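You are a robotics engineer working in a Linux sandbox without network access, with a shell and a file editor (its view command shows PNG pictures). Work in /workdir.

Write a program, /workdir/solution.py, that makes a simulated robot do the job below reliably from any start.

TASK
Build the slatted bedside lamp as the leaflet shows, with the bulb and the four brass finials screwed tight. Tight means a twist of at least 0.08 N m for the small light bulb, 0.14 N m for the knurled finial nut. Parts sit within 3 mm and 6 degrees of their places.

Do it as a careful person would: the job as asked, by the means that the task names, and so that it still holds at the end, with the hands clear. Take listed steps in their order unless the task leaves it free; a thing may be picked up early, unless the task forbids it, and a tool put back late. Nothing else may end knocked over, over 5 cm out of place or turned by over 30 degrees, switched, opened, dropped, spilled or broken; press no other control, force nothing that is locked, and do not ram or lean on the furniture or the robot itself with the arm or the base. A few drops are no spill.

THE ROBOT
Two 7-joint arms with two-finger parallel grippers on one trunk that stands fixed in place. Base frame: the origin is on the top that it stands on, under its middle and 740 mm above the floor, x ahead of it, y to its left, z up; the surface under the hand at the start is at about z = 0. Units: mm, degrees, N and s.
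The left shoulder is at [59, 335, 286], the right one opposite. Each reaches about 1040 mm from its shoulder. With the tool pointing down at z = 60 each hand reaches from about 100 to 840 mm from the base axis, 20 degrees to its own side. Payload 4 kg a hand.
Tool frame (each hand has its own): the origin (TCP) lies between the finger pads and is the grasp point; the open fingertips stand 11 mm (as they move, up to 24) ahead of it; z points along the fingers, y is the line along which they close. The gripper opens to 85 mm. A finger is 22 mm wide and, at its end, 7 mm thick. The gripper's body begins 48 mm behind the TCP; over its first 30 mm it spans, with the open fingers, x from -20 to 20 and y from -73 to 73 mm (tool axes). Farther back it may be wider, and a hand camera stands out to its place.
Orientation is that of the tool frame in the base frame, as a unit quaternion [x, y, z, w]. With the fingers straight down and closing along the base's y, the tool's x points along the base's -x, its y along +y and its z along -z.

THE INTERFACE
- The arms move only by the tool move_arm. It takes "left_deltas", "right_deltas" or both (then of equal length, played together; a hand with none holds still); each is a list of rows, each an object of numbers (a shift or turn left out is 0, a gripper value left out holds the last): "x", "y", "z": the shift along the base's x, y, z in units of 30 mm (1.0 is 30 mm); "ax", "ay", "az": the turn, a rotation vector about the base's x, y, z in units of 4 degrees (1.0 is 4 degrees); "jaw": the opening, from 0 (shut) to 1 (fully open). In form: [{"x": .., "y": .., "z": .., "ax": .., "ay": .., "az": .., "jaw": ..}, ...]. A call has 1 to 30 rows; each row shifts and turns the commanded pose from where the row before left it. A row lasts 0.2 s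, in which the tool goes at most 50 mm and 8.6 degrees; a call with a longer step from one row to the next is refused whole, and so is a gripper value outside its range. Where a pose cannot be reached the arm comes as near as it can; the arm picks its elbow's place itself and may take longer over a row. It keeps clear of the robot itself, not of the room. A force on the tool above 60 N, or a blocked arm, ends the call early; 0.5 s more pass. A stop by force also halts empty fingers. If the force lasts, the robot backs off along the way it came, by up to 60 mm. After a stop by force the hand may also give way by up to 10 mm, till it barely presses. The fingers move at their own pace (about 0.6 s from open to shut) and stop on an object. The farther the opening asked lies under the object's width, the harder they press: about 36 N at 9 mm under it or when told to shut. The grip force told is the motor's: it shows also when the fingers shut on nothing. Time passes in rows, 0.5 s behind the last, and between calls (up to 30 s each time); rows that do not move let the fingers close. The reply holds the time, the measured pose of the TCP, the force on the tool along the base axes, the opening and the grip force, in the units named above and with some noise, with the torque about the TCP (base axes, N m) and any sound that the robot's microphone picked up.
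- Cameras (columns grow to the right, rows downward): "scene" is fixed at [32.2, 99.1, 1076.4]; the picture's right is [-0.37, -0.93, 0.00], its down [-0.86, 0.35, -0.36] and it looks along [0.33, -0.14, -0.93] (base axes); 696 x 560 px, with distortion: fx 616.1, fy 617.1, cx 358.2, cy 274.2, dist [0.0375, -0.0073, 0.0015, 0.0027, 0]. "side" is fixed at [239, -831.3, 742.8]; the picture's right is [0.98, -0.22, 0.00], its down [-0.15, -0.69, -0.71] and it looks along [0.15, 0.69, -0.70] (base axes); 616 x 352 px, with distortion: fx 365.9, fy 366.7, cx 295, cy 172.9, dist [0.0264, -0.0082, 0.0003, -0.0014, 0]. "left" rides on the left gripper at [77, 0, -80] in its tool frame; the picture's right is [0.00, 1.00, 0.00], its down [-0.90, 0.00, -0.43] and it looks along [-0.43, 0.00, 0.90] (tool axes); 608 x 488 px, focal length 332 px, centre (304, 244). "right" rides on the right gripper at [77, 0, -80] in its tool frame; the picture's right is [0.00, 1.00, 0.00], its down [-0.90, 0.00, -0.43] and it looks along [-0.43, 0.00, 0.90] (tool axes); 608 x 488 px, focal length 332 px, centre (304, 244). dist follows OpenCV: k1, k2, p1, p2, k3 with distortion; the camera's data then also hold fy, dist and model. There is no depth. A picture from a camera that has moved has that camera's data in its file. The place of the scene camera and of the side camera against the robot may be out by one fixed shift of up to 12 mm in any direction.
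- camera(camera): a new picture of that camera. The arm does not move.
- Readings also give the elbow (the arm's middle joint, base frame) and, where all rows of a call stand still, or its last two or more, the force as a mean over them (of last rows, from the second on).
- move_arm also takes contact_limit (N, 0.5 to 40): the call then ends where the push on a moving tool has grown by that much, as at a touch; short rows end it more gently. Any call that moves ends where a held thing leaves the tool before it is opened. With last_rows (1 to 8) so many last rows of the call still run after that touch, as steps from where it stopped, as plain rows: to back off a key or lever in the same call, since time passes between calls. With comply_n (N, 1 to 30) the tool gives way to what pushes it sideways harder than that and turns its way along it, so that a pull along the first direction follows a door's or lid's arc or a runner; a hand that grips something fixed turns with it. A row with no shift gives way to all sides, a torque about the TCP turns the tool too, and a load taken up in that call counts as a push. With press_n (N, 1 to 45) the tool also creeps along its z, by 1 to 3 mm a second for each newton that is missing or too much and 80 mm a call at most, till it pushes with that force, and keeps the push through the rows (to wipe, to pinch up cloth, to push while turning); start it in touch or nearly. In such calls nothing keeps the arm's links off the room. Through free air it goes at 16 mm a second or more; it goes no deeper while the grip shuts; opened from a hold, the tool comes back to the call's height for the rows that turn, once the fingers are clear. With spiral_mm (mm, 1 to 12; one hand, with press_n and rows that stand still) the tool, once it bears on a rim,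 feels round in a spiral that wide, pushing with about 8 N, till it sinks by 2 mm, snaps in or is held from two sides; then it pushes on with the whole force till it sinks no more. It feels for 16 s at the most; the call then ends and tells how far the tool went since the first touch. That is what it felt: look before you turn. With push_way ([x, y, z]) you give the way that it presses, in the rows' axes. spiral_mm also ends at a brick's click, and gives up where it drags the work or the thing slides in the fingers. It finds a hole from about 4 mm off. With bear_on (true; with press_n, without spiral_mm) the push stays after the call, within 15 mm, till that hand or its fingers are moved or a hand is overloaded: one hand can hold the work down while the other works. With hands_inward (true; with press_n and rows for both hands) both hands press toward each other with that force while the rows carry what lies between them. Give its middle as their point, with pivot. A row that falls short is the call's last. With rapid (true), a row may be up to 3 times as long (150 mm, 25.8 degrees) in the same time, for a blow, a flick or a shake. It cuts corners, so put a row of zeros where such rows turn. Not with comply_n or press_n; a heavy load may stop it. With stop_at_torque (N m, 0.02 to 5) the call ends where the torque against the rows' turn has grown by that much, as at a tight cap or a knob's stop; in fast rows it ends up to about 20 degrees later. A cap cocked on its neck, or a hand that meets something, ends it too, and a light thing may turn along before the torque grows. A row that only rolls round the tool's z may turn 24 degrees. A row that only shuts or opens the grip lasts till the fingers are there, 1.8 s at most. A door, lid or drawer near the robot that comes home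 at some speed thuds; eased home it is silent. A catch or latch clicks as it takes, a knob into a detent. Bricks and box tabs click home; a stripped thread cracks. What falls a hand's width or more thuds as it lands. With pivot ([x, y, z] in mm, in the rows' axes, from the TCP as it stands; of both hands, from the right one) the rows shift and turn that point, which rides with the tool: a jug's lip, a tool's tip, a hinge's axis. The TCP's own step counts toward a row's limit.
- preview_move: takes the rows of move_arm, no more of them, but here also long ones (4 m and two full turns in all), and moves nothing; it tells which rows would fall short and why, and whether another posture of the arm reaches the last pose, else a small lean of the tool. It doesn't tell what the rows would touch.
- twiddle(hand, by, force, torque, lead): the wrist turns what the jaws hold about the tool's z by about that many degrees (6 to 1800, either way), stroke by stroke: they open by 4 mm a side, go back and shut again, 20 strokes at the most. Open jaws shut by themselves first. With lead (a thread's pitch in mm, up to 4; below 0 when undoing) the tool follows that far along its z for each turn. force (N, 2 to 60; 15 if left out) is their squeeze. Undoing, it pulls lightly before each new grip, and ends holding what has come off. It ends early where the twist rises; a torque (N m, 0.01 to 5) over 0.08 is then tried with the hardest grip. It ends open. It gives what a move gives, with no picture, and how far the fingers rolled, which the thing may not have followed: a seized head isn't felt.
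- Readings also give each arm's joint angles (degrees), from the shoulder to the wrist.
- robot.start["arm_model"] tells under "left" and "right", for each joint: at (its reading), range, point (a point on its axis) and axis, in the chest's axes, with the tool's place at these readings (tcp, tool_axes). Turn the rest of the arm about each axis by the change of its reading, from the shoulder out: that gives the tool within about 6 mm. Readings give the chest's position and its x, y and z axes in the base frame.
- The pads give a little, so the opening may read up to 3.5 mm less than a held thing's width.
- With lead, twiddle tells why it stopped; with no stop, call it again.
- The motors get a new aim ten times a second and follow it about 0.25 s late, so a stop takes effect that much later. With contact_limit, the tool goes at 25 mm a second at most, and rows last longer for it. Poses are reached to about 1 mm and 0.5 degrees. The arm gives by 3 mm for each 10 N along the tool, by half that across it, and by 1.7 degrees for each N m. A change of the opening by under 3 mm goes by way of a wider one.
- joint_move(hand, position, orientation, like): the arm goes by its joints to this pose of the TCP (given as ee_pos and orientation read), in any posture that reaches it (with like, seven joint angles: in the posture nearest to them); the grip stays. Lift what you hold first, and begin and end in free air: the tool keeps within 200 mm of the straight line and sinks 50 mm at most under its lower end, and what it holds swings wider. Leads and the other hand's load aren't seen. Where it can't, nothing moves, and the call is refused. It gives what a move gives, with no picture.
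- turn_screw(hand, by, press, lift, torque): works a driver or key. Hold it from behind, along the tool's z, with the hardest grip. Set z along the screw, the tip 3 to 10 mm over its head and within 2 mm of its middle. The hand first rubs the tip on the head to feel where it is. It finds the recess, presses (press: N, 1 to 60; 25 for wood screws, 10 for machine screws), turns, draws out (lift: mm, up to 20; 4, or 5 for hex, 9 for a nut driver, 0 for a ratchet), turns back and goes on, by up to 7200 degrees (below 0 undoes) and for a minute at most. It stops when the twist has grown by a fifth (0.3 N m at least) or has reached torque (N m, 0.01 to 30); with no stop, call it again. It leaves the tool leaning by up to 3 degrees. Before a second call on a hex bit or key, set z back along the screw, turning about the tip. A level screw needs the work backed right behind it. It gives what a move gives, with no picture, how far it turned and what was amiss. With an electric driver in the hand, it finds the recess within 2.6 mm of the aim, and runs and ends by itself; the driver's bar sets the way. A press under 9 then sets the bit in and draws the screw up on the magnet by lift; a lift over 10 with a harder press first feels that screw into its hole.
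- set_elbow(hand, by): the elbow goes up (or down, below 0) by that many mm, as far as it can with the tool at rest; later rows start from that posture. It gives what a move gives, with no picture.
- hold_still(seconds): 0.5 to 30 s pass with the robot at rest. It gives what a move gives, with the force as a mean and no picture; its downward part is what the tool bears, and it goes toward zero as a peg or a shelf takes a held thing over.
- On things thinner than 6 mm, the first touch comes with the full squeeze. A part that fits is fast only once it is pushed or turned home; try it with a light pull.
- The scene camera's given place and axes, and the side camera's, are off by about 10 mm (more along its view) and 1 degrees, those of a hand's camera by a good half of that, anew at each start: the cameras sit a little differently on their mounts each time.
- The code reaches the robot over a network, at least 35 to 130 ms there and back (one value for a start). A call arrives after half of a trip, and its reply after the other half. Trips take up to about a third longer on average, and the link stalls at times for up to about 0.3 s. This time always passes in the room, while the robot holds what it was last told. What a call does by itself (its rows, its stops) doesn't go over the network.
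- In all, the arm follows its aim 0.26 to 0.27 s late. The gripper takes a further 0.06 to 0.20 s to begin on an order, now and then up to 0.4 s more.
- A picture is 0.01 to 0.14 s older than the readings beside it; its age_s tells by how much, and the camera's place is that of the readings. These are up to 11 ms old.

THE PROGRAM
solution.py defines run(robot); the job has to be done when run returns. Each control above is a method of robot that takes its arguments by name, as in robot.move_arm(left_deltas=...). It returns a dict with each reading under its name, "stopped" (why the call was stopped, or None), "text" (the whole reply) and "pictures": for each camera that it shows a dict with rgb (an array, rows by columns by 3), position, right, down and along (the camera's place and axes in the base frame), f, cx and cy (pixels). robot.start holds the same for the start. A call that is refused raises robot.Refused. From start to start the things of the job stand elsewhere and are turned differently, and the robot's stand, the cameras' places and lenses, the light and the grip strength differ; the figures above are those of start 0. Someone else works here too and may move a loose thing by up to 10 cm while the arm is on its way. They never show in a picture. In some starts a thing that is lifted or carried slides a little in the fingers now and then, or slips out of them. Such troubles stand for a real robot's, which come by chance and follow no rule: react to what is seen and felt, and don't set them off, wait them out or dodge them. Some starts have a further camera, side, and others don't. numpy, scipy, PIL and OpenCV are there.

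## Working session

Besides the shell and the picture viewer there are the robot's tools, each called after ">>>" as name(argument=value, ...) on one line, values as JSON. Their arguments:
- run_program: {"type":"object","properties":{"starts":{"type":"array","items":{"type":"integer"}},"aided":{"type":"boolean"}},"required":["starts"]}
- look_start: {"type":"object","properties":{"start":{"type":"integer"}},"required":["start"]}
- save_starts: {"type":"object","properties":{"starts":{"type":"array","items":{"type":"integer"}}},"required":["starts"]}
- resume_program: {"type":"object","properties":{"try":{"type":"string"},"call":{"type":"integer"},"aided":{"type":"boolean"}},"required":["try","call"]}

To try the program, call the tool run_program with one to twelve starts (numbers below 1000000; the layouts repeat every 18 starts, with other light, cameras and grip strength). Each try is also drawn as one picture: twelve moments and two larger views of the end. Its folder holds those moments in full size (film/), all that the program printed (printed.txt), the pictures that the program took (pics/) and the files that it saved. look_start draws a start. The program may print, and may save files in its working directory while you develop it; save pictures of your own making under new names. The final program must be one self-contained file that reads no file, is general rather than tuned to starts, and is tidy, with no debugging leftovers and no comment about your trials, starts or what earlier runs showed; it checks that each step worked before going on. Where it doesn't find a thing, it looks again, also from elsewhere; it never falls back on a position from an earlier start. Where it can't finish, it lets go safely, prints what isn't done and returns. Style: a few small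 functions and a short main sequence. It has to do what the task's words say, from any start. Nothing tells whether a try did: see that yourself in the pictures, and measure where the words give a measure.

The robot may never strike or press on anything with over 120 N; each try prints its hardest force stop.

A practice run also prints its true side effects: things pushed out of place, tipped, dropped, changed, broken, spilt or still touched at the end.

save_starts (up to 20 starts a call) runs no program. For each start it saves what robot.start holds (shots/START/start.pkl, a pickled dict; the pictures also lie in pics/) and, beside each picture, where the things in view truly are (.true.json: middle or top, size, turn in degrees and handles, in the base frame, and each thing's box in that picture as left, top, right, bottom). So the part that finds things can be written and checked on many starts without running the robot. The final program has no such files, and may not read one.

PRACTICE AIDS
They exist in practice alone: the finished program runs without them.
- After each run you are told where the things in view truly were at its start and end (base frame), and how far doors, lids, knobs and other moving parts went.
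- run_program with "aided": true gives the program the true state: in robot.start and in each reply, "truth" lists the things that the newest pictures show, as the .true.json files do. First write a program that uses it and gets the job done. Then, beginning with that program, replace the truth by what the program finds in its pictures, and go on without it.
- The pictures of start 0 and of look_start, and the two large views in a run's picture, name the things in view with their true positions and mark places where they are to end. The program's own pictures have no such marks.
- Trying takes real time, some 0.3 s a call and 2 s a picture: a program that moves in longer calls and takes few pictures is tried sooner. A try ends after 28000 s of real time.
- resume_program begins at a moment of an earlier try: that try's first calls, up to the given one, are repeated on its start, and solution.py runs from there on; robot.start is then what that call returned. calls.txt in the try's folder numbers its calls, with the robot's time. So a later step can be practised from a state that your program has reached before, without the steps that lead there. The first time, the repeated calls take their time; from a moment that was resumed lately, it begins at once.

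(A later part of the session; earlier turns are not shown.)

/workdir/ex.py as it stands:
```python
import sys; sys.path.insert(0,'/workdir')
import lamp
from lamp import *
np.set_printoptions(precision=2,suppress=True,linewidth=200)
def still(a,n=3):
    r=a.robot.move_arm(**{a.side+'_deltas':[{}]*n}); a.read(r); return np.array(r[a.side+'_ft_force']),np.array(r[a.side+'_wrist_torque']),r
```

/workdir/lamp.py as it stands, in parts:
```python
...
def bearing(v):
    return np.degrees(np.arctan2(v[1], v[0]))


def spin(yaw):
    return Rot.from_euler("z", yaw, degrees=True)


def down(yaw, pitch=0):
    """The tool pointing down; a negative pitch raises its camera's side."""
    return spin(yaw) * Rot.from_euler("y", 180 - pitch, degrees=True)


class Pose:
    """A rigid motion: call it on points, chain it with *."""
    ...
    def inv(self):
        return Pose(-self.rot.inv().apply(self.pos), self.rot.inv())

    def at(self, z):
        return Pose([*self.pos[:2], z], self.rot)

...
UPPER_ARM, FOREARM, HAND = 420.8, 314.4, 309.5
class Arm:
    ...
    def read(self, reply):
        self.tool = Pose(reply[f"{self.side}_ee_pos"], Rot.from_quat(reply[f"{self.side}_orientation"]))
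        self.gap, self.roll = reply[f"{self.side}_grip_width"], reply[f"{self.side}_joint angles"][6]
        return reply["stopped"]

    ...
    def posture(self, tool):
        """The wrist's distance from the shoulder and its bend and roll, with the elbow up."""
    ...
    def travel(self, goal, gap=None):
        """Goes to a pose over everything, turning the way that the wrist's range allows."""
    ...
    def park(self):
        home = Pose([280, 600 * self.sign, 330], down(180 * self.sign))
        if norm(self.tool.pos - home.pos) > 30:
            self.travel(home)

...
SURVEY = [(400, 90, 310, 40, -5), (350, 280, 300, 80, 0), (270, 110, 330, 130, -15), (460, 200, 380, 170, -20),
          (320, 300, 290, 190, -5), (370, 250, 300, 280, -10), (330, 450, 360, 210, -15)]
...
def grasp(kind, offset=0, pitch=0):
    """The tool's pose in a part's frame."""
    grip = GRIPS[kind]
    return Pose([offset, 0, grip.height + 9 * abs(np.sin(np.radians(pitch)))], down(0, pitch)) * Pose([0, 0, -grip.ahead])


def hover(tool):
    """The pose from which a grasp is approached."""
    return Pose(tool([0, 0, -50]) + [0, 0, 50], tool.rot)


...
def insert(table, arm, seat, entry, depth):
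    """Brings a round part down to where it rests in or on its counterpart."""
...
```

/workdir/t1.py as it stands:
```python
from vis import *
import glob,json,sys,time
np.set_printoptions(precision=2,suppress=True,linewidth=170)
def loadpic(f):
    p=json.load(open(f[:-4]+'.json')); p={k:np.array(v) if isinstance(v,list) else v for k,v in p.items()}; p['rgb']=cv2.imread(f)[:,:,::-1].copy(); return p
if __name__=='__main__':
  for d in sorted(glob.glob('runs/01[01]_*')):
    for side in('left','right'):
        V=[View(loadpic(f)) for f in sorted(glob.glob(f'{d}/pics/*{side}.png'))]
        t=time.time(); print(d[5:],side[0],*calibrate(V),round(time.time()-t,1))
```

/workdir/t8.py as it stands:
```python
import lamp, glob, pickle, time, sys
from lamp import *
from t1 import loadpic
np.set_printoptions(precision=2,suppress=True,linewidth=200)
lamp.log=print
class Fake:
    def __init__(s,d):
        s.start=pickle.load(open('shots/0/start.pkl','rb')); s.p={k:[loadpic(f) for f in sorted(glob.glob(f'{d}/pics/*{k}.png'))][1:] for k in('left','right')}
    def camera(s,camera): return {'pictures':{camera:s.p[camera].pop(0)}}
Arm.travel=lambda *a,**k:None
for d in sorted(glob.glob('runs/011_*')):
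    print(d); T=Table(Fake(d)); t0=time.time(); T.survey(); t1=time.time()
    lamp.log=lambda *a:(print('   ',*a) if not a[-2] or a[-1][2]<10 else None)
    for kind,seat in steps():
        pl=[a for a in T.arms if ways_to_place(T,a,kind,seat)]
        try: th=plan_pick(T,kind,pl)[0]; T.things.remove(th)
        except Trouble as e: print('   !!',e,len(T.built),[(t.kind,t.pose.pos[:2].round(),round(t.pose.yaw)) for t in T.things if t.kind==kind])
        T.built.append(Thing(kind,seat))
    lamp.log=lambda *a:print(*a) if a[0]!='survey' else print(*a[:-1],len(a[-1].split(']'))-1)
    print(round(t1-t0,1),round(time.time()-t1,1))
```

```bash
cd /workdir && ls runs/012_start5/pics/*.png | xargs -n1 basename | tr '\n' ' '; grep camera runs/012_start5/calls.txt | awk '{print $1}' | tr '\n' ' '; cat mont.py
```

```text
000_left.png 000_right.png 000_scene.png 000_side.png 002_left.png 004_left.png 007_left.png 009_left.png 011_left.png 014_left.png 016_left.png 020_right.png 022_right.png 024_right.png 027_right.png 029_right.png 031_right.png 034_right.png 039_right.png 045_right.png 051_right.png 067_right.png 071_right.png 076_right.png 082_right.png 093_right.png 098_left.png 103_left.png 109_left.png 126_left.png 130_left.png 135_left.png 141_left.png 161_left.png 166_right.png 171_right.png 177_right.png 197_right.png 201_right.png 206_right.png 211_right.png 225_right.png 230_left.png 235_left.png 240_left.png 2 4 6 8 10 12 14 17 19 21 23 25 27 29 33 38 43 56 59 64 69 79 83 88 93 109 112 117 122 141 145 150 155 174 177 182 187 200 204 209 214 import sys, cv2, numpy as np, glob, os
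# usage: mont.py out cols scale files...
out,cols,s=sys.argv[1],int(sys.argv[2]),float(sys.argv[3]); ims=[]
for f in sys.argv[4:]:
    im=cv2.imread(f); im=cv2.resize(im,(int(608*s),int(488*s)),interpolation=cv2.INTER_AREA if s<1 else cv2.INTER_CUBIC)
    cv2.putText(im,os.path.basename(f)[:-4],(5,18),0,0.6,(0,0,255),2); ims.append(im)
while len(ims)%cols: ims.append(np.zeros_like(ims[0]))
cv2.imwrite(out,np.vstack([np.hstack(ims[i:i+cols]) for i in range(0,len(ims),cols)]))
```

```bash
cd /workdir/runs/012_start5/pics && python /workdir/mont.py /workdir/v/a.png 3 0.9 130_left.png 135_left.png 141_left.png 171_right.png 177_right.png 197_right.png
```

```text
(no output)
```

View /workdir/v/a.png

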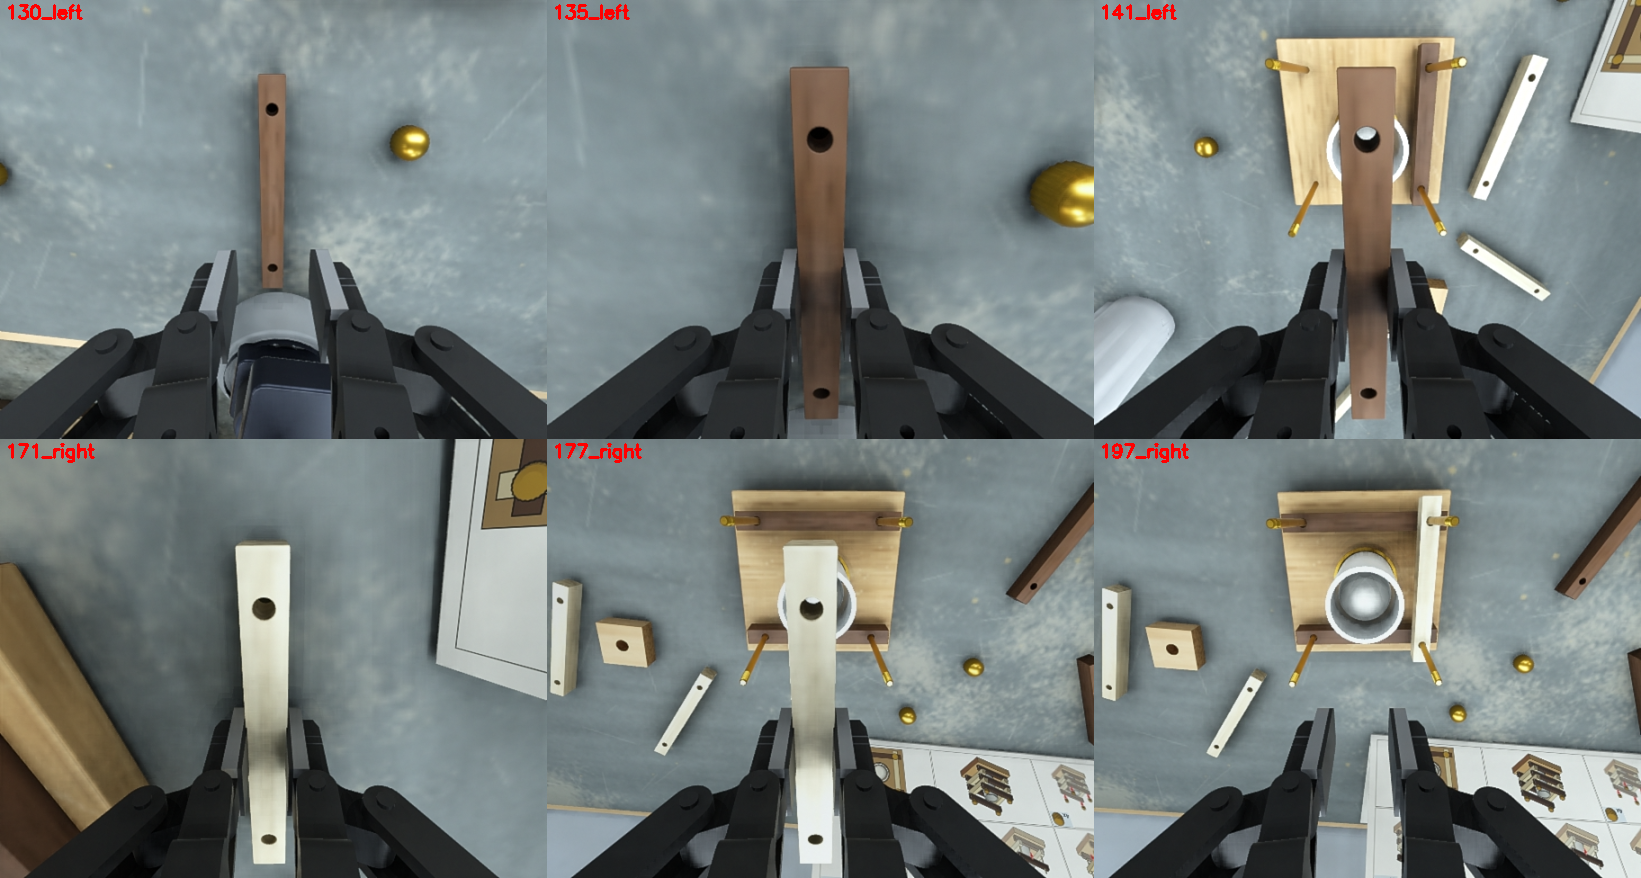

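```bash
cd /workdir && timeout 550 python t8.py 2>&1 | cut -c1-220
```

```text
runs/011_start10
mount [ 4.56 -1.02 -7.93  0.02 -0.07 -0.19] 142 0.2340850658054876
mount [ 3.45  0.84  6.67  0.26  0.72 -0.04] 72 0.24374877747047208
grain 2.309014 1.5915407
survey [ 394.78 -101.31    0.  ] -180.68632509542113 [579. 132.   0.] -2.0 w[329.  35.] w[219. 276.] w[369. 261.] w[452. 164.] n[423. 275.] n[435.  57.] n[158. 182.] w[ 206. -139.] w[226.  84.] m[ 603. -207.] n[ 516. -10
    plan maple right [ 253. -351.] -159 False (0, 15, np.float32(98.2737))
9.3 3.3
runs/011_start12
mount [-0.85  0.88 -1.7   0.27 -0.04  0.54] 104 0.13756807147564132
mount [ 3.48 -7.43  0.9  -0.05 -0.12  0.12] 116 0.16724841163622273
grain 1.8033171 3.0040276
survey [ 268.35 -139.03    0.  ] 89.88043896761721 [561. 162.   0.] 2.0 17
    plan maple right [ 204. -399.] -190 False (-25, 15, np.float32(114.70531))
   !! no walnut is in reach 11 [('walnut', array([329., -27.]), -4)]
9.4 3.4
runs/011_start14
mount [ 2.98 -1.11 -1.96 -0.28 -0.38  0.13] 114 0.24275957974143125
mount [-1.14 -4.75 -1.84 -0.39 -0.08 -0.4 ] 94 0.08980616048133072
grain 2.770719 1.7612543
survey [382.42  38.68   0.  ] -187.85704367650072 [585. 309.   0.] 2.0 17
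    plan maple right [ 410. -162.] -83 True (25, 0, np.float32(9.8379))
    plan nut left [195. 461.] -130 False (0, 15, np.float32(115.02124))
9.2 2.8
runs/011_start17
mount [ 0.81  5.62 -5.59  0.09 -0.15 -0.24] 92 0.12707321988398235
mount [ 0.15  0.01  8.11 -0.67  0.26  0.25] 50 0.2478784763494275
grain 3.0105968 1.8554834
survey [ 357.86 -283.08    0.  ] -181.26035010316417 [573. -30.   0.] 0.0 17
    plan maple right [ 257. -410.] -181 False (25, 15, np.float32(19.6758))
    plan maple right [ 144. -510.] -214 False (0, 15, np.float32(116.64334))
    plan walnut left [446. 206.] -236 False (0, 0, np.float32(88.815))
8.0 2.6
runs/011_start21
mount [-1.6   0.04  0.28 -0.06 -0.53 -0.41] 88 0.13535867360221232
mount [ 0.81 -0.92  6.9  -0.24 -0.3   0.11] 108 0.22804697740042457
grain 1.7784197 2.156986
survey [ 279.4  -148.07    0.  ] 10.566747711263332 [582. 120.   0.] 0.0 17
    plan maple right [ 188. -463.] -187 False (0, 15, np.float32(101.454636))
   !! no maple is in reach 9 [('maple', array([ 243., -270.]), -178)]
7.9 3.1
runs/011_start27
mount [ 2.1   1.91  9.92  0.7  -0.34 -0.42] 144 0.22372677434310617
mount [-3.56 -6.79 -5.52 -0.06 -0.07  0.13] 108 0.13088900770219425
grain 3.0983202 1.8415636
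survey [ 295.4  -103.12    0.  ] -246.72909334243997 [579. 153.   0.] -2.0 17
    plan maple right [ 254. -299.] -184 False (0, 15, np.float32(14.325001))
    plan maple right [ 273. -354.] -175 False (0, 15, np.float32(34.38))
    plan walnut left [215. 427.] -86 False (0, 30, np.float32(86.26592))
7.5 2.6
runs/011_start6
mount [ 0.88 -7.22  5.39 -0.14 -0.19  0.23] 96 0.32722933075160654
mount [-2.   -0.12  3.96 -0.05  0.15 -0.02] 86 0.23789724390491074
grain 1.866269 2.9030707
survey [ 367.98 -228.34    0.  ] 0.9378486699553719 [585.  27.   0.] 0.0 17
    plan walnut left [ 187. -250.] -134 False (0, 0, np.float32(30.7566))
6.7 2.6
runs/011_start7
mount [ 2.98 -1.06 -6.22 -0.56  0.06 -0.38] 120 0.18617301508463413
mount [ 0.62 -5.39 -3.55 -0.03 -0.44  0.31] 76 0.17407484440676058
grain 1.7573259 3.0383217
survey [339.16 -97.86   0.  ] 86.40921243954858 [528. 180.   0.] 0.0 17
    plan bulb left [ 148. -270.] -145 True (0, 0, np.float32(8.2158))
    plan walnut left [473. -23.] -255 True (-25, 0, np.float32(8.595))
    plan maple right [ 282. -304.] -208 False (0, 15, np.float32(57.300003))
    plan walnut right [53. 86.] 2 False (25, -50, np.float32(11.0808))
    plan nut left [290. 321.] -266 False (0, 15, np.float32(26.6487))
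    plan nut left [289. 369.] -172 False (0, 15, np.float32(115.84293))
    plan nut right [149. 336.] -204 False (0, 15, np.float32(14.325001))
8.8 2.5
```

```bash
cd /workdir && tail -4 runs/012_start1/calls.txt; ls runs/012_start1/film; cat runs/012_start1/printed.txt | head -5
```

```text
152 308.2 s move_arm
153 308.3 s camera
154 313.3 s move_arm
155 316.8 s move_arm
00_0s.png
01_14s.png
02_28s.png
03_54s.png
04_67s.png
05_142s.png
06_178s.png
07_199s.png
08_222s.png
09_260s.png
10_289s.png
11_317s.png
Traceback (most recent call last):
```

```bash
cd /workdir && cat > solution.py <<'E'
import sys; sys.path.insert(0,'/workdir')
from ex import *
import time
def run(robot):
    a=Arm(robot,'left')
    th=Pose([218,33,0],spin(85))
    for off,p in((-25,30),(0,0)):
        tool=th*grasp('maple',off,p)
        path=[a.tool,hover(tool).at(290),hover(tool),tool]
        print([np.round(a.posture(q)) for q in path])
        st=[np.r_[b.pos - q.pos, (b.rot * q.rot.inv()).as_rotvec(degrees=True)] for q,b in zip(path,path[1:])]
        rows = [dict(zip(("x", "y", "z", "ax", "ay", "az"), map(float, np.divide(s, [30, 30, 30, 4, 4, 4])))) for s in st]
        t=time.time(); r=robot.preview_move(left_deltas=rows); print({k:v for k,v in r.items()},time.time()-t)
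    a.park()
    try: a.travel(hover(th*grasp('maple',-25,30)))
    except Trouble as e: print(e)
    print(a.tool.pos,a.tool.yaw,hover(th*grasp('maple',-25,30)).pos,still(a)[2]['text'][:900])
E
```

```text
(no output)
```

>>> run_program(starts=[1])

```text
start 1: the program ran to its end; ended at 10 s after 5 calls; force stops 0; side effects: none; picture: runs/015_start1/film.png
truly, at the start (base frame, mm): lamp base middle [350.0, 71.0, 75.0], turned -14.0 degrees; frosted sleeve middle [421.0, -327.0, 52.0], turned -82.0 degrees; walnut slat middle [434.0, 472.0, 11.0], turned -87.0 degrees; walnut slat middle [204.0, 384.0, 11.0], turned 176.0 degrees; maple slat middle [246.0, -182.0, 11.0], turned 174.0 degrees; maple slat middle [455.0, -221.0, 11.0], turned 12.0 degrees; walnut slat middle [245.0, 314.0, 11.0], turned 178.0 degrees; walnut slat middle [516.0, 483.0, 11.0], turned 99.0 degrees; maple slat middle [217.0, 33.0, 11.0], turned 85.0 degrees; maple slat middle [321.0, -117.0, 11.0], turned 172.0 degrees; walnut slat middle [259.0, 245.0, 11.0], turned 2.0 degrees; walnut slat middle [492.0, 78.0, 11.0], turned 90.0 degrees; small light bulb middle [305.0, -330.0, 39.0], turned 136.0 degrees; knurled finial nut middle [511.0, 224.0, 11.0], turned 31.0 degrees; knurled finial nut middle [438.0, 325.0, 11.0], turned -107.0 degrees; knurled finial nut middle [172.0, 24.0, 11.0], turned 8.0 degrees
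truly, at the end (base frame, mm): lamp base middle [350.0, 71.0, 75.0], turned -14.0 degrees; frosted sleeve middle [421.0, -327.0, 52.0], turned -82.0 degrees; walnut slat middle [434.0, 472.0, 11.0], turned -87.0 degrees; walnut slat middle [204.0, 384.0, 11.0], turned 176.0 degrees; maple slat middle [246.0, -182.0, 11.0], turned 174.0 degrees; maple slat middle [455.0, -221.0, 11.0], turned 12.0 degrees; walnut slat middle [245.0, 314.0, 11.0], turned 178.0 degrees; walnut slat middle [516.0, 483.0, 11.0], turned 99.0 degrees; maple slat middle [217.0, 33.0, 11.0], turned 85.0 degrees; maple slat middle [321.0, -117.0, 11.0], turned 172.0 degrees; walnut slat middle [259.0, 245.0, 11.0], turned 2.0 degrees; walnut slat middle [492.0, 78.0, 11.0], turned 90.0 degrees; small light bulb middle [305.0, -330.0, 39.0], turned 136.0 degrees; knurled finial nut middle [511.0, 224.0, 11.0], turned 31.0 degrees; knurled finial nut middle [438.0, 325.0, 11.0], turned -107.0 degrees; knurled finial nut middle [172.0, 24.0, 11.0], turned 8.0 degrees
[array([ 575.,   83., -170.]), array([598., 103.,  20.]), array([544.,  80.,  16.]), array([510.,  65.,  14.])]
{'stopped': None, 'text': 'left hand would fall short: row 1, 2, 3 (row 1: joint 6, 7 at its end (1 is at the shoulder); short by 245.0 mm and 42.0 degrees; another posture of the arm reaches the last pose)', 'left hand would fall short': 'row 1, 2, 3 (row 1: joint 6, 7 at its end (1 is at the shoulder); short by 245.0 mm and 42.0 degrees; another posture of the arm reaches the last pose)', 'pictures': {}} 0.4100959300994873
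[array([ 575.,   83., -170.]), array([464.,  71.,  33.]), array([374.,  39.,  33.]), array([345.,  20.,  33.])]
{'stopped': None, 'text': 'left hand would fall short: row 1, 2, 3 (row 1: joint 6, 7 at its end (1 is at the shoulder); short by 203.0 mm and 36.0 degrees; another posture of the arm reaches the last pose)', 'left hand would fall short': 'row 1, 2, 3 (row 1: joint 6, 7 at its end (1 is at the shoulder); short by 203.0 mm and 36.0 degrees; another posture of the arm reaches the last pose)', 'pictures': {}} 0.3389444351196289
the arm fell short
[378.8 137.7 301. ] -246.6227172649484 [212.94 -24.78 125.66] time: 9.8
left_ee_pos: [379.6, 138.5, 300.8]
left_orientation: [0.822, -0.538, -0.154, -0.103]
left_ft_force: [0.5, -0.5, 0.6]
left_mean force: [0.12, -0.02, -0.16]
left_wrist_torque: [0.01, 0.03, -0.03]
left_grip_width: 85.2
left_finger_force: 0.1
left_joint angles: [42.2, 23.0, 5.0, 82.4, 8.4, 93.3, 28.2]
left_elbow: [186.0, 221.7, 675.4]
right_ee_pos: [456.5, -57.0, 251.7]
right_orientation: [-0.001, 1.0, 0.0, 0.0]
right_ft_force: [0.0, -0.5, -0.6]
right_mean force: [-0.1, -0.16, 0.06]
right_wrist_torque: [0.0, 0.01, 0.02]
right_grip_width: 85.3
right_finger_force: 0.2
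right_joint angles: [21.4, 27.6, -20.4, 82.6, 9.8, 71.5, 137.2]
right_elbow: [242.1, -264.7, 661.1]
left joints allow a turn about the tool's z of: [160.0, -20.0]
chest position: [-0.0, -0.1, 285.8]
chest axes: [[1.0, 0.0, 0.0], [0.0, 1.0, 0.0], [0.0, 0.0, 1.0]]
```

```bash
cd /workdir && python -c "
import cv2
im=cv2.imread('runs/012_start1/film.png'); print(im.shape); cv2.imwrite('v/a.png',im[400:])"
```

```text
(1000, 1280, 3)
```

View /workdir/v/a.png

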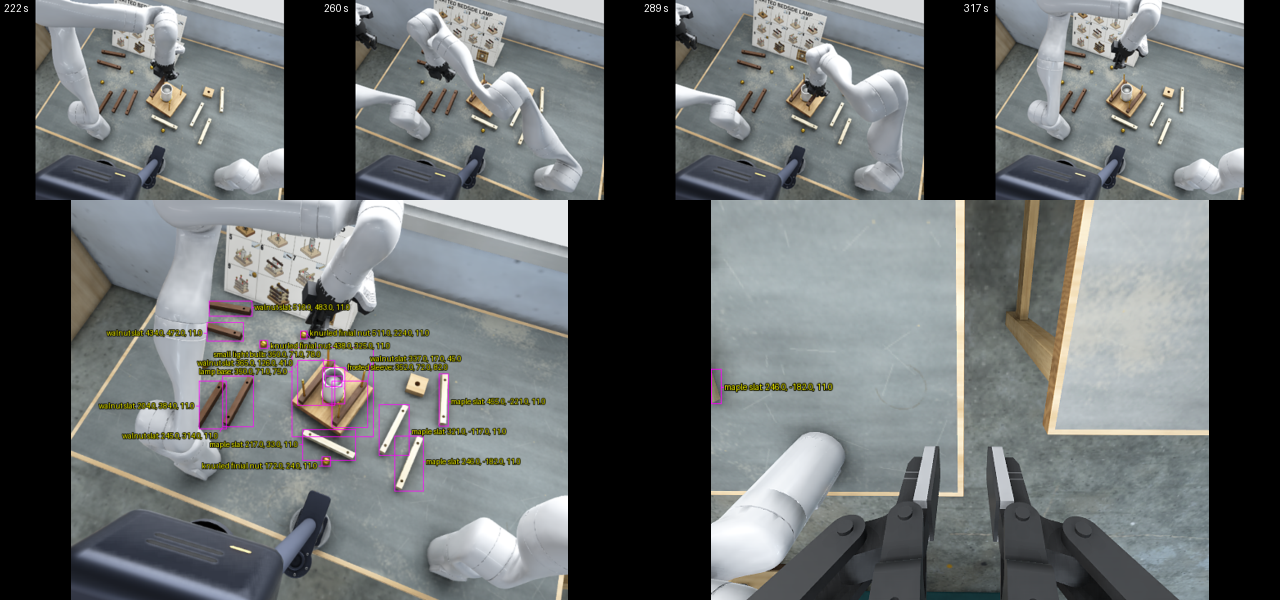

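```bash
cd /workdir && cat > solution.py <<'E'
import sys; sys.path.insert(0,'/workdir')
from ex import *
import time
class Spy:
    def __init__(s,r): s.r=r; s.start=r.start; s.on=False
    def move_arm(s,**k):
        if s.on:
            print(len(k['left_deltas']), np.sum([[r.get(c,0) for c in 'xyz'] for r in k['left_deltas']],0)*30, s.r.preview_move(**k)['text'])
        r=s.r.move_arm(**k)
        if s.on: print({k:v for k,v in r.items() if k not in('text','pictures') and 'right' not in k and 'chest' not in k})
        return r
def run(robot):
    s=Spy(robot)
    a=Arm(s,'left'); b=Arm(s,'right'); a.park(); b.park(); s.on=True
    th=Pose([218,33,0],spin(85))
    print(a.tool.pos,a.roll)
    try: a.travel(hover(th*grasp('maple',-25,30)))
    except Trouble as e: print(e)
    try: a.travel(hover(th*grasp('maple',-25,30)))
    except Trouble as e: print(e)
E
```

```text
(no output)
```

>>> run_program(starts=[1])

```text
start 1: the program ran to its end; ended at 23 s after 12 calls; force stops 0; side effects: none; picture: runs/016_start1/film.png
truly, at the start (base frame, mm): lamp base middle [350.0, 71.0, 75.0], turned -14.0 degrees; frosted sleeve middle [421.0, -327.0, 52.0], turned -82.0 degrees; walnut slat middle [434.0, 472.0, 11.0], turned -87.0 degrees; walnut slat middle [204.0, 384.0, 11.0], turned 176.0 degrees; maple slat middle [246.0, -182.0, 11.0], turned 174.0 degrees; maple slat middle [455.0, -221.0, 11.0], turned 12.0 degrees; walnut slat middle [245.0, 314.0, 11.0], turned 178.0 degrees; walnut slat middle [516.0, 483.0, 11.0], turned 99.0 degrees; maple slat middle [217.0, 33.0, 11.0], turned 85.0 degrees; maple slat middle [321.0, -117.0, 11.0], turned 172.0 degrees; walnut slat middle [259.0, 245.0, 11.0], turned 2.0 degrees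; walnut slat middle [492.0, 78.0, 11.0], turned 90.0 degrees; small light bulb middle [305.0, -330.0, 39.0], turned 136.0 degrees; knurled finial nut middle [511.0, 224.0, 11.0], turned 31.0 degrees; knurled finial nut middle [438.0, 325.0, 11.0], turned -107.0 degrees; knurled finial nut middle [172.0, 24.0, 11.0], turned 8.0 degrees
truly, at the end (base frame, mm): lamp base middle [350.0, 71.0, 75.0], turned -14.0 degrees; frosted sleeve middle [421.0, -327.0, 52.0], turned -82.0 degrees; walnut slat middle [434.0, 472.0, 11.0], turned -87.0 degrees; walnut slat middle [204.0, 384.0, 11.0], turned 176.0 degrees; maple slat middle [246.0, -182.0, 11.0], turned 174.0 degrees; maple slat middle [455.0, -221.0, 11.0], turned 12.0 degrees; walnut slat middle [245.0, 314.0, 11.0], turned 178.0 degrees; walnut slat middle [516.0, 483.0, 11.0], turned 99.0 degrees; maple slat middle [217.0, 33.0, 11.0], turned 85.0 degrees; maple slat middle [321.0, -117.0, 11.0], turned 172.0 degrees; walnut slat middle [259.0, 245.0, 11.0], turned 2.0 degrees; walnut slat middle [492.0, 78.0, 11.0], turned 90.0 degrees; small light bulb middle [305.0, -330.0, 39.0], turned 136.0 degrees; knurled finial nut middle [511.0, 224.0, 11.0], turned 31.0 degrees; knurled finial nut middle [438.0, 325.0, 11.0], turned -107.0 degrees; knurled finial nut middle [172.0, 24.0, 11.0], turned 8.0 degrees
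[279.3 598.4 330. ] 56.0
18 [ -66.36 -623.18  -40.  ] every row is in reach
{'stopped': None, 'time': 15.5, 'left_ee_pos': [216.5, -19.1, 288.9], 'left_orientation': [-0.654, 0.71, 0.174, 0.192], 'left_ft_force': [-0.3, 0.0, -0.4], 'left_wrist_torque': [0.03, 0.0, -0.02], 'left_grip_width': 85.2, 'left_finger_force': 0.1, 'left_joint angles': [69.8, 32.1, -7.4, 74.1, 13.2, 102.8, 17.1], 'left_elbow': [141.0, 121.4, 643.6], "left joints allow a turn about the tool's z of": [190.0, -230.0]}
4 [  -3.56   -5.68 -163.24] every row is in reach
{'stopped': None, 'time': 17.1, 'left_ee_pos': [209.8, -28.0, 129.4], 'left_orientation': [-0.651, 0.713, 0.175, 0.192], 'left_ft_force': [0.2, 0.3, -0.9], 'left_wrist_torque': [0.0, -0.02, -0.01], 'left_grip_width': 85.2, 'left_finger_force': 0.0, 'left_joint angles': [71.1, 43.1, -6.6, 85.9, 13.6, 80.5, 12.3], 'left_elbow': [157.1, 58.9, 595.5], "left joints allow a turn about the tool's z of": [210.0, -210.0]}
4 [  0.    0.  160.6] every row is in reach
{'stopped': None, 'time': 19.4, 'left_ee_pos': [209.0, -28.7, 289.2], 'left_orientation': [-0.651, 0.713, 0.176, 0.192], 'left_ft_force': [-0.1, 0.0, -0.8], 'left_wrist_torque': [0.02, -0.02, -0.01], 'left_grip_width': 85.2, 'left_finger_force': 0.2, 'left_joint angles': [70.7, 33.2, -7.9, 72.2, 13.0, 103.9, 16.6], 'left_elbow': [140.9, 115.1, 639.8], "left joints allow a turn about the tool's z of": [180.0, -230.0]}
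1 [3.94 3.92 0.8 ] every row is in reach
{'stopped': None, 'time': 20.3, 'left_ee_pos': [214.6, -25.5, 289.1], 'left_orientation': [-0.652, 0.712, 0.176, 0.192], 'left_ft_force': [0.6, 0.6, -0.5], 'left_wrist_torque': [-0.01, 0.0, 0.01], 'left_grip_width': 85.2, 'left_finger_force': 0.1, 'left_joint angles': [70.1, 33.0, -7.8, 72.6, 13.2, 103.6, 17.2], 'left_elbow': [142.2, 117.1, 639.5], "left joints allow a turn about the tool's z of": [180.0, -230.0]}
4 [  -1.66    0.72 -163.44] every row is in reach
{'stopped': None, 'time': 22.6, 'left_ee_pos': [212.8, -24.2, 124.4], 'left_orientation': [-0.655, 0.71, 0.175, 0.191], 'left_ft_force': [-0.1, -0.2, 0.0], 'left_wrist_torque': [0.03, 0.01, 0.02], 'left_grip_width': 85.2, 'left_finger_force': 0.1, 'left_joint angles': [70.8, 43.2, -6.2, 86.8, 13.6, 79.4, 12.3], 'left_elbow': [158.3, 60.1, 591.1], "left joints allow a turn about the tool's z of": [210.0, -210.0]}
```

```bash
cd /workdir && python mont.py v/a.png 3 0.85 runs/012_start1/film/09_260s.png runs/012_start1/film/10_289s.png runs/012_start1/film/11_317s.png; sed -n 108,125p runs/012_start1/calls.txt | tr '\n' ';'; sed -n 140,155p runs/012_start1/calls.txt | tr '\n' ';'; ls runs/012_start1/pics | tail -12; ls runs/016_start1/film
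```

```text
108 241.0 s move_arm;109 243.7 s move_arm;110 245.3 s move_arm;111 246.3 s move_arm;112 247.7 s move_arm;113 248.9 s move_arm;114 248.9 s camera;115 252.6 s move_arm;116 260.0 s move_arm;117 261.6 s move_arm;118 261.6 s camera;119 263.5 s move_arm;120 265.1 s move_arm;121 267.2 s move_arm;122 268.4 s move_arm;123 268.5 s camera;124 270.3 s move_arm;125 271.7 s move_arm;140 290.1 s move_arm;141 290.9 s move_arm;142 293.5 s move_arm;143 294.8 s move_arm;144 295.6 s move_arm;145 298.2 s move_arm;146 299.5 s move_arm;147 300.4 s move_arm;148 303.0 s move_arm;149 304.6 s move_arm;150 305.8 s move_arm;151 307.2 s move_arm;152 308.2 s move_arm;153 308.3 s camera;154 313.3 s move_arm;155 316.8 s move_arm;111_left.json
111_left.png
133_left.json
133_left.png
138_right.json
138_right.png
143_right.json
143_right.png
149_right.json
149_right.png
176_right.json
176_right.png
00_0s.png
01_0s.png
02_5s.png
03_5s.png
04_10s.png
05_10s.png
06_15s.png
07_15s.png
08_23s.png
09_23s.png
10_23s.png
11_23s.png
```

View /workdir/v/a.png

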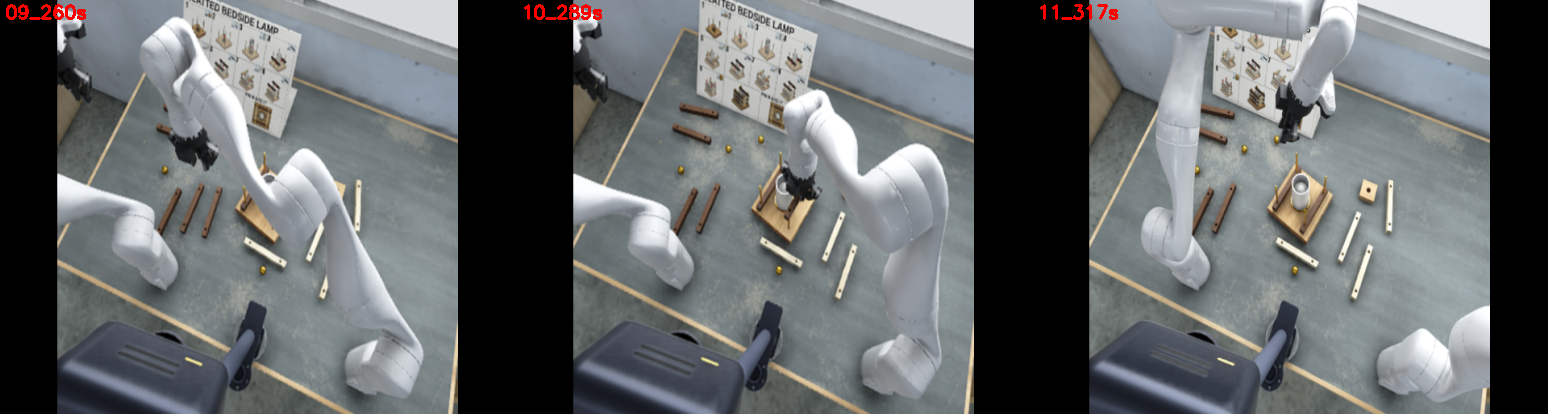

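```bash
cd /workdir && cat > solution.py <<'E'
import sys; sys.path.insert(0,'/workdir')
from ex import *
import time
class Spy:
    def __init__(s,r): s.r=r; s.start=r.start; s.on=False
    def move_arm(s,**k):
        if s.on:
            print(len(k['left_deltas']), np.sum([[r.get(c,0) for c in 'xyz'] for r in k['left_deltas']],0)*30, s.r.preview_move(**k)['text'])
        r=s.r.move_arm(**k)
        if s.on: print({k:v for k,v in r.items() if k not in('text','pictures') and 'right' not in k and 'chest' not in k})
        return r
def run(robot):
    s=Spy(robot); print(robot.start['text'][:1200])
    a=Arm(s,'left'); b=Arm(s,'right'); s.on=True
    th=Pose([218,33,0],spin(85))
    print(a.tool.pos,a.roll)
    try: a.travel(hover(th*grasp('maple',-25,30)).at(290),gap=30)
    except Trouble as e: print(e)
    try: a.travel(hover(th*grasp('maple',-25,30)).at(290))
    except Trouble as e: print(e)
E
```

```text
(no output)
```

>>> resume_program(try="012_start1", call=154)

```text
start 1: the program ran to its end; ended at 318 s after 4 calls; force stops 0; side effects: none; picture: runs/017_start1/film.png
truly, at the start (base frame, mm): lamp base middle [350.0, 71.0, 75.0], turned -14.0 degrees; frosted sleeve middle [421.0, -327.0, 52.0], turned -82.0 degrees; walnut slat middle [434.0, 472.0, 11.0], turned -87.0 degrees; walnut slat middle [204.0, 384.0, 11.0], turned 176.0 degrees; maple slat middle [246.0, -182.0, 11.0], turned 174.0 degrees; maple slat middle [455.0, -221.0, 11.0], turned 12.0 degrees; walnut slat middle [245.0, 314.0, 11.0], turned 178.0 degrees; walnut slat middle [516.0, 483.0, 11.0], turned 99.0 degrees; maple slat middle [217.0, 33.0, 11.0], turned 85.0 degrees; maple slat middle [321.0, -117.0, 11.0], turned 172.0 degrees; walnut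 slat middle [259.0, 245.0, 11.0], turned 2.0 degrees; walnut slat middle [492.0, 78.0, 11.0], turned 90.0 degrees; small light bulb middle [305.0, -330.0, 39.0], turned 136.0 degrees; knurled finial nut middle [511.0, 224.0, 11.0], turned 31.0 degrees; knurled finial nut middle [438.0, 325.0, 11.0], turned -107.0 degrees; knurled finial nut middle [172.0, 24.0, 11.0], turned 8.0 degrees
truly, at the end (base frame, mm): lamp base middle [350.0, 71.0, 75.0], turned -14.0 degrees; frosted sleeve middle [352.0, 72.0, 82.0], turned -17.0 degrees; walnut slat middle [434.0, 472.0, 11.0], turned -87.0 degrees; walnut slat middle [204.0, 384.0, 11.0], turned 176.0 degrees; maple slat middle [246.0, -182.0, 11.0], turned 174.0 degrees; maple slat middle [455.0, -221.0, 11.0], turned 12.0 degrees; walnut slat middle [245.0, 314.0, 11.0], turned 178.0 degrees; walnut slat middle [516.0, 483.0, 11.0], turned 99.0 degrees; maple slat middle [217.0, 33.0, 11.0], turned 85.0 degrees; maple slat middle [321.0, -117.0, 11.0], turned 172.0 degrees; walnut slat middle [337.0, 17.0, 45.0], turned -14.0 degrees; walnut slat middle [365.0, 126.0, 41.0], turned 165.0 degrees; small light bulb middle [350.0, 71.0, 78.0], turned -164.0 degrees; knurled finial nut middle [511.0, 224.0, 11.0], turned 31.0 degrees; knurled finial nut middle [438.0, 325.0, 11.0], turned -107.0 degrees; knurled finial nut middle [172.0, 24.0, 11.0], turned 8.0 degrees
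time: 313.3
left_ee_pos: [279.0, 601.0, 327.3]
left_orientation: [1.0, -0.001, -0.001, 0.003]
left_ft_force: [0.0, 0.6, -0.1]
left_wrist_torque: [-0.03, 0.0, 0.01]
left_grip_width: 23.9
left_finger_force: 0.2
left_joint angles: [68.8, -42.8, 71.8, 98.0, 40.0, 96.3, 2.4]
left_elbow: [-32.4, 595.1, 599.5]
right_ee_pos: [281.4, -598.2, 330.3]
right_orientation: [1.0, 0.0, 0.002, -0.001]
right_ft_force: [0.4, -0.5, -0.2]
right_wrist_torque: [0.02, -0.03, 0.0]
right_grip_width: 23.8
right_finger_force: 0.1
right_joint angles: [-17.1, 5.5, 37.7, 97.4, -3.7, 78.3, 55.4]
right_elbow: [101.5, -347.9, 703.8]
right joints allow a turn about the tool's z of: [290.0, -120.0]
chest position: [-0.0, -0.1, 285.8]
chest axes: [[1.0, -0.0001, 0.0], [0.0001, 1.0, 0.0], [0.0, 0.0, 1.0]]
[279.  601.  327.3] 2.4
18 [ -66.06 -625.78  -37.3 ] left hand would fall short: row 13, 14, 15, 16, 17, 18 (row 13: joint 1 at its end (1 is at the shoulder); short by 17.0 mm and 2.0 degrees; another posture of the arm reaches the last pose)
{'stopped': None, 'time': 317.2, 'left_ee_pos': [381.0, 134.9, 300.9], 'left_orientation': [0.823, -0.539, -0.151, -0.098], 'left_ft_force': [-1.1, 0.0, 0.5], 'left_wrist_torque': [-0.02, -0.04, 0.01], 'left_grip_width': 29.9, 'left_finger_force': 0.1, 'left_joint angles': [175.4, -51.2, 88.0, 83.5, 45.5, 115.5, -16.8], 'left_elbow': [382.5, 345.6, 553.6], 'left hand out of reach, approached as far as the arm can': 'row 13 (row 13: joint 1, 6 at its end (1 is at the shoulder); short by 18.0 mm and 2.0 degrees)', "left joints allow a turn about the tool's z of": [190.0, -160.0]}
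the arm fell short
6 [-168.06 -159.68  -10.9 ] left hand would fall short: row 1, 2, 3, 4, 5, 6 (row 1: joint 1 at its end (1 is at the shoulder); short by 37.0 mm and 5.0 degrees; another posture of the arm reaches the last pose)
{'stopped': None, 'time': 318.1, 'left_ee_pos': [379.6, 134.8, 301.1], 'left_orientation': [0.823, -0.539, -0.15, -0.098], 'left_ft_force': [0.2, -0.1, 0.4], 'left_wrist_torque': [0.02, -0.04, 0.02], 'left_grip_width': 29.9, 'left_finger_force': 0.1, 'left_joint angles': [175.3, -50.0, 89.5, 83.7, 44.6, 114.5, -15.8], 'left_elbow': [376.4, 345.0, 560.7], 'left hand out of reach, approached as far as the arm can': 'row 1 (row 1: joint 1 at its end (1 is at the shoulder); short by 37.0 mm and 5.0 degrees)', "left joints allow a turn about the tool's z of": [190.0, -160.0]}
the arm fell short
```

```bash
cd /workdir && cat > solution.py <<'E'
import sys; sys.path.insert(0,'/workdir')
from ex import *
import time
def joints(a,tool):
    wrist = tool([0, 0, -HAND]) - a.shoulder
    span,bend,roll=a.posture(tool)
    elbow=180-np.degrees(np.arccos(np.clip((UPPER_ARM**2+FOREARM**2-span**2)/(2*UPPER_ARM*FOREARM),-1,1)))
    lean=np.degrees(np.arccos(wrist[2]/span)-np.arccos(np.clip((UPPER_ARM**2+span**2-FOREARM**2)/(2*UPPER_ARM*span),-1,1)))
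    return [float(v) for v in(-a.sign*bearing(wrist),lean,0,elbow,0,bend,roll)]
def run(robot):
    A=[Arm(robot,s) for s in('left','right')]; t=0
    def go(a,p):
        nonlocal t
        t0=time.time()
        try: r=robot.joint_move(hand=a.side,position=list(map(float,p.pos)),orientation=list(map(float,p.rot.as_quat())),like=joints(a,p))
        except robot.Refused as e: print('refused',p.pos,e); return
        a.read(r); print(a.side[0],p.pos.round(),'dt',round(r['time']-t,1),round(time.time()-t0,1),'err',(a.tool.pos-p.pos).round(1),np.round(joints(a,p)).astype(int),np.round(r[a.side+'_joint angles']).astype(int),r['stopped']); t=r['time']
        return r
    for a in A: r=go(a,Pose([300,640*a.sign,330],down(180*a.sign)))
    print(r['text'][:300])
    for a in A:
        for x,y,z,yaw,p in SURVEY[:7 if a.sign>0 else 2]: go(a,Pose([x,y*a.sign,z],down(yaw*a.sign,p)))
        for x,y,z,yaw,p in [(213,-25,290,85,30),(300,640,330,180,0),(150,-270,290,-145,0),(300,640,330,180,0),(300,330,290,200,-15),(620,-50,290,20,0),(620,-50,290,-90,0),(300,640,330,180,0)]:
            go(a,Pose([x,y*a.sign,z],down(yaw*a.sign,p)))
E
```

```text
(no output)
```

>>> run_program(starts=[1])

```text
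start 1: the program ran to its end; ended at 131 s after 27 calls; force stops 0; side effects: none; picture: runs/018_start1/film.png
truly, at the start (base frame, mm): lamp base middle [350.0, 71.0, 75.0], turned -14.0 degrees; frosted sleeve middle [421.0, -327.0, 52.0], turned -82.0 degrees; walnut slat middle [434.0, 472.0, 11.0], turned -87.0 degrees; walnut slat middle [204.0, 384.0, 11.0], turned 176.0 degrees; maple slat middle [246.0, -182.0, 11.0], turned 174.0 degrees; maple slat middle [455.0, -221.0, 11.0], turned 12.0 degrees; walnut slat middle [245.0, 314.0, 11.0], turned 178.0 degrees; walnut slat middle [516.0, 483.0, 11.0], turned 99.0 degrees; maple slat middle [217.0, 33.0, 11.0], turned 85.0 degrees; maple slat middle [321.0, -117.0, 11.0], turned 172.0 degrees; walnut slat middle [259.0, 245.0, 11.0], turned 2.0 degrees; walnut slat middle [492.0, 78.0, 11.0], turned 90.0 degrees; small light bulb middle [305.0, -330.0, 39.0], turned 136.0 degrees; knurled finial nut middle [511.0, 224.0, 11.0], turned 31.0 degrees; knurled finial nut middle [438.0, 325.0, 11.0], turned -107.0 degrees; knurled finial nut middle [172.0, 24.0, 11.0], turned 8.0 degrees
truly, at the end (base frame, mm): lamp base middle [350.0, 71.0, 75.0], turned -14.0 degrees; frosted sleeve middle [421.0, -327.0, 52.0], turned -82.0 degrees; walnut slat middle [434.0, 472.0, 11.0], turned -87.0 degrees; walnut slat middle [204.0, 384.0, 11.0], turned 176.0 degrees; maple slat middle [246.0, -182.0, 11.0], turned 174.0 degrees; maple slat middle [455.0, -221.0, 11.0], turned 12.0 degrees; walnut slat middle [245.0, 314.0, 11.0], turned 178.0 degrees; walnut slat middle [516.0, 483.0, 11.0], turned 99.0 degrees; maple slat middle [217.0, 33.0, 11.0], turned 85.0 degrees; maple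 slat middle [321.0, -117.0, 11.0], turned 172.0 degrees; walnut slat middle [259.0, 245.0, 11.0], turned 2.0 degrees; walnut slat middle [492.0, 78.0, 11.0], turned 90.0 degrees; small light bulb middle [305.0, -330.0, 39.0], turned 136.0 degrees; knurled finial nut middle [511.0, 224.0, 11.0], turned 31.0 degrees; knurled finial nut middle [438.0, 325.0, 11.0], turned -107.0 degrees; knurled finial nut middle [172.0, 24.0, 11.0], turned 8.0 degrees
ne
l [270. 110. 330.] dt 5.1 4.5 err [ 0.2 -0.2 -0.3] [ 46 -11   0 114   0  62   5] [ 44 -11   0 114  -2  62   6] None
l [460. 200. 380.] dt 2.0 2.5 err [ 0.7  0.1 -0.2] [ 21   1   0  96   0  64 -13] [ 30   0  10  96   4  64 -11] None
l [320. 300. 290.] dt 1.8 1.5 err [ 0.   0.2 -0.1] [ 10  -8   0 117   0  66 -20] [  8  -8   0 118   2  66 -19] None
l [370. 250. 300.] dt 6.1 4.3 err [-0.4  0.4 -0.2] [  23    7    0  101    0   77 -126] [  22    6    0  102    8   77 -124] None
l [330. 450. 360.] dt 6.6 5.5 err [ 0.2 -0.2  0.2] [-20 -13   0 110   0  69 -10] [-19 -13   2 110   3  69 -10] None
l [213. -25. 290.] dt 5.2 4.4 err [ 0.1 -0.5  0. ] [ 75  33   0  72   0 103  20] [ 80  32   9  73   7 102  24] None
l [300. 640. 330.] dt 6.6 4.9 err [-0.1 -0.2 -0.1] [-52  11   0  90   0  79  52] [-50  11   2  89   0  79  53] None
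l [ 150. -270.  290.] dt 9.3 6.5 err [ 0.1  0.7 -0.2] [  81   45    0   42    0   93 -116] [  81   44    0   44    0   92 -116] None
l [300. 640. 330.] dt 9.9 7.7 err [0.1 0.1 0.3] [-52  11   0  90   0  79  52] [-50  11   3  90  -1  79  53] None
l [300. 330. 290.] dt 5.1 3.9 err [0.2 0.2 0.3] [ 11 -18   0 126   0  59 -35] [  8 -18  -1 126   8  59 -32] None
refused [620. -50. 290.] it found no way there; nothing moved
refused [620. -50. 290.] it found no way there; nothing moved
l [300. 640. 330.] dt 5.2 3.3 err [ 0.4  0.4 -0.1] [-52  11   0  90   0  79  52] [-52  11   1  90   0  79  53] None
r [400. -90. 310.] dt 4.3 3.6 err [0.  0.3 0. ] [ 32  17   0  86   0  79 109] [ 29  16  -3  87  -4  78 108] None
r [ 350. -280.  300.] dt 1.8 1.1 err [-0.3 -0.8  0.6] [ 11   0   0 108   0  72  89] [ 17  -1   7 109   0  72  90] None
r [213.  25. 290.] dt 4.1 4.2 err [0.1 0.7 0. ] [ 75  33   0  72   0 103  20] [ 79  32   8  73   8 103  24] None
r [ 300. -640.  330.] dt 6.7 5.3 err [ 0.  -0.5  0.2] [-52  11   0  90   0  79  52] [-51  12   2  89   0  79  53] None
r [150. 270. 290.] dt 9.6 6.9 err [ 0.2 -0.2 -0.3] [  81   45    0   42    0   93 -116] [  81   44    0   44    0   92 -116] None
r [ 300. -640.  330.] dt 9.4 7.4 err [-0.6  0.  -0.5] [-52  11   0  90   0  79  52] [-50  11   4  90   0  79  53] None
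r [ 300. -330.  290.] dt 5.0 4.3 err [0.2 0.  0.3] [ 11 -18   0 126   0  59 -35] [  8 -18   0 126   8  59 -32] None
refused [620.  50. 290.] it found no way there; nothing moved
refused [620.  50. 290.] it found no way there; nothing moved
r [ 300. -640.  330.] dt 5.3 2.8 err [-0.2  0.3 -0.2] [-52  11   0  90   0  79  52] [-52  11   1  90   0  79  53] None
```

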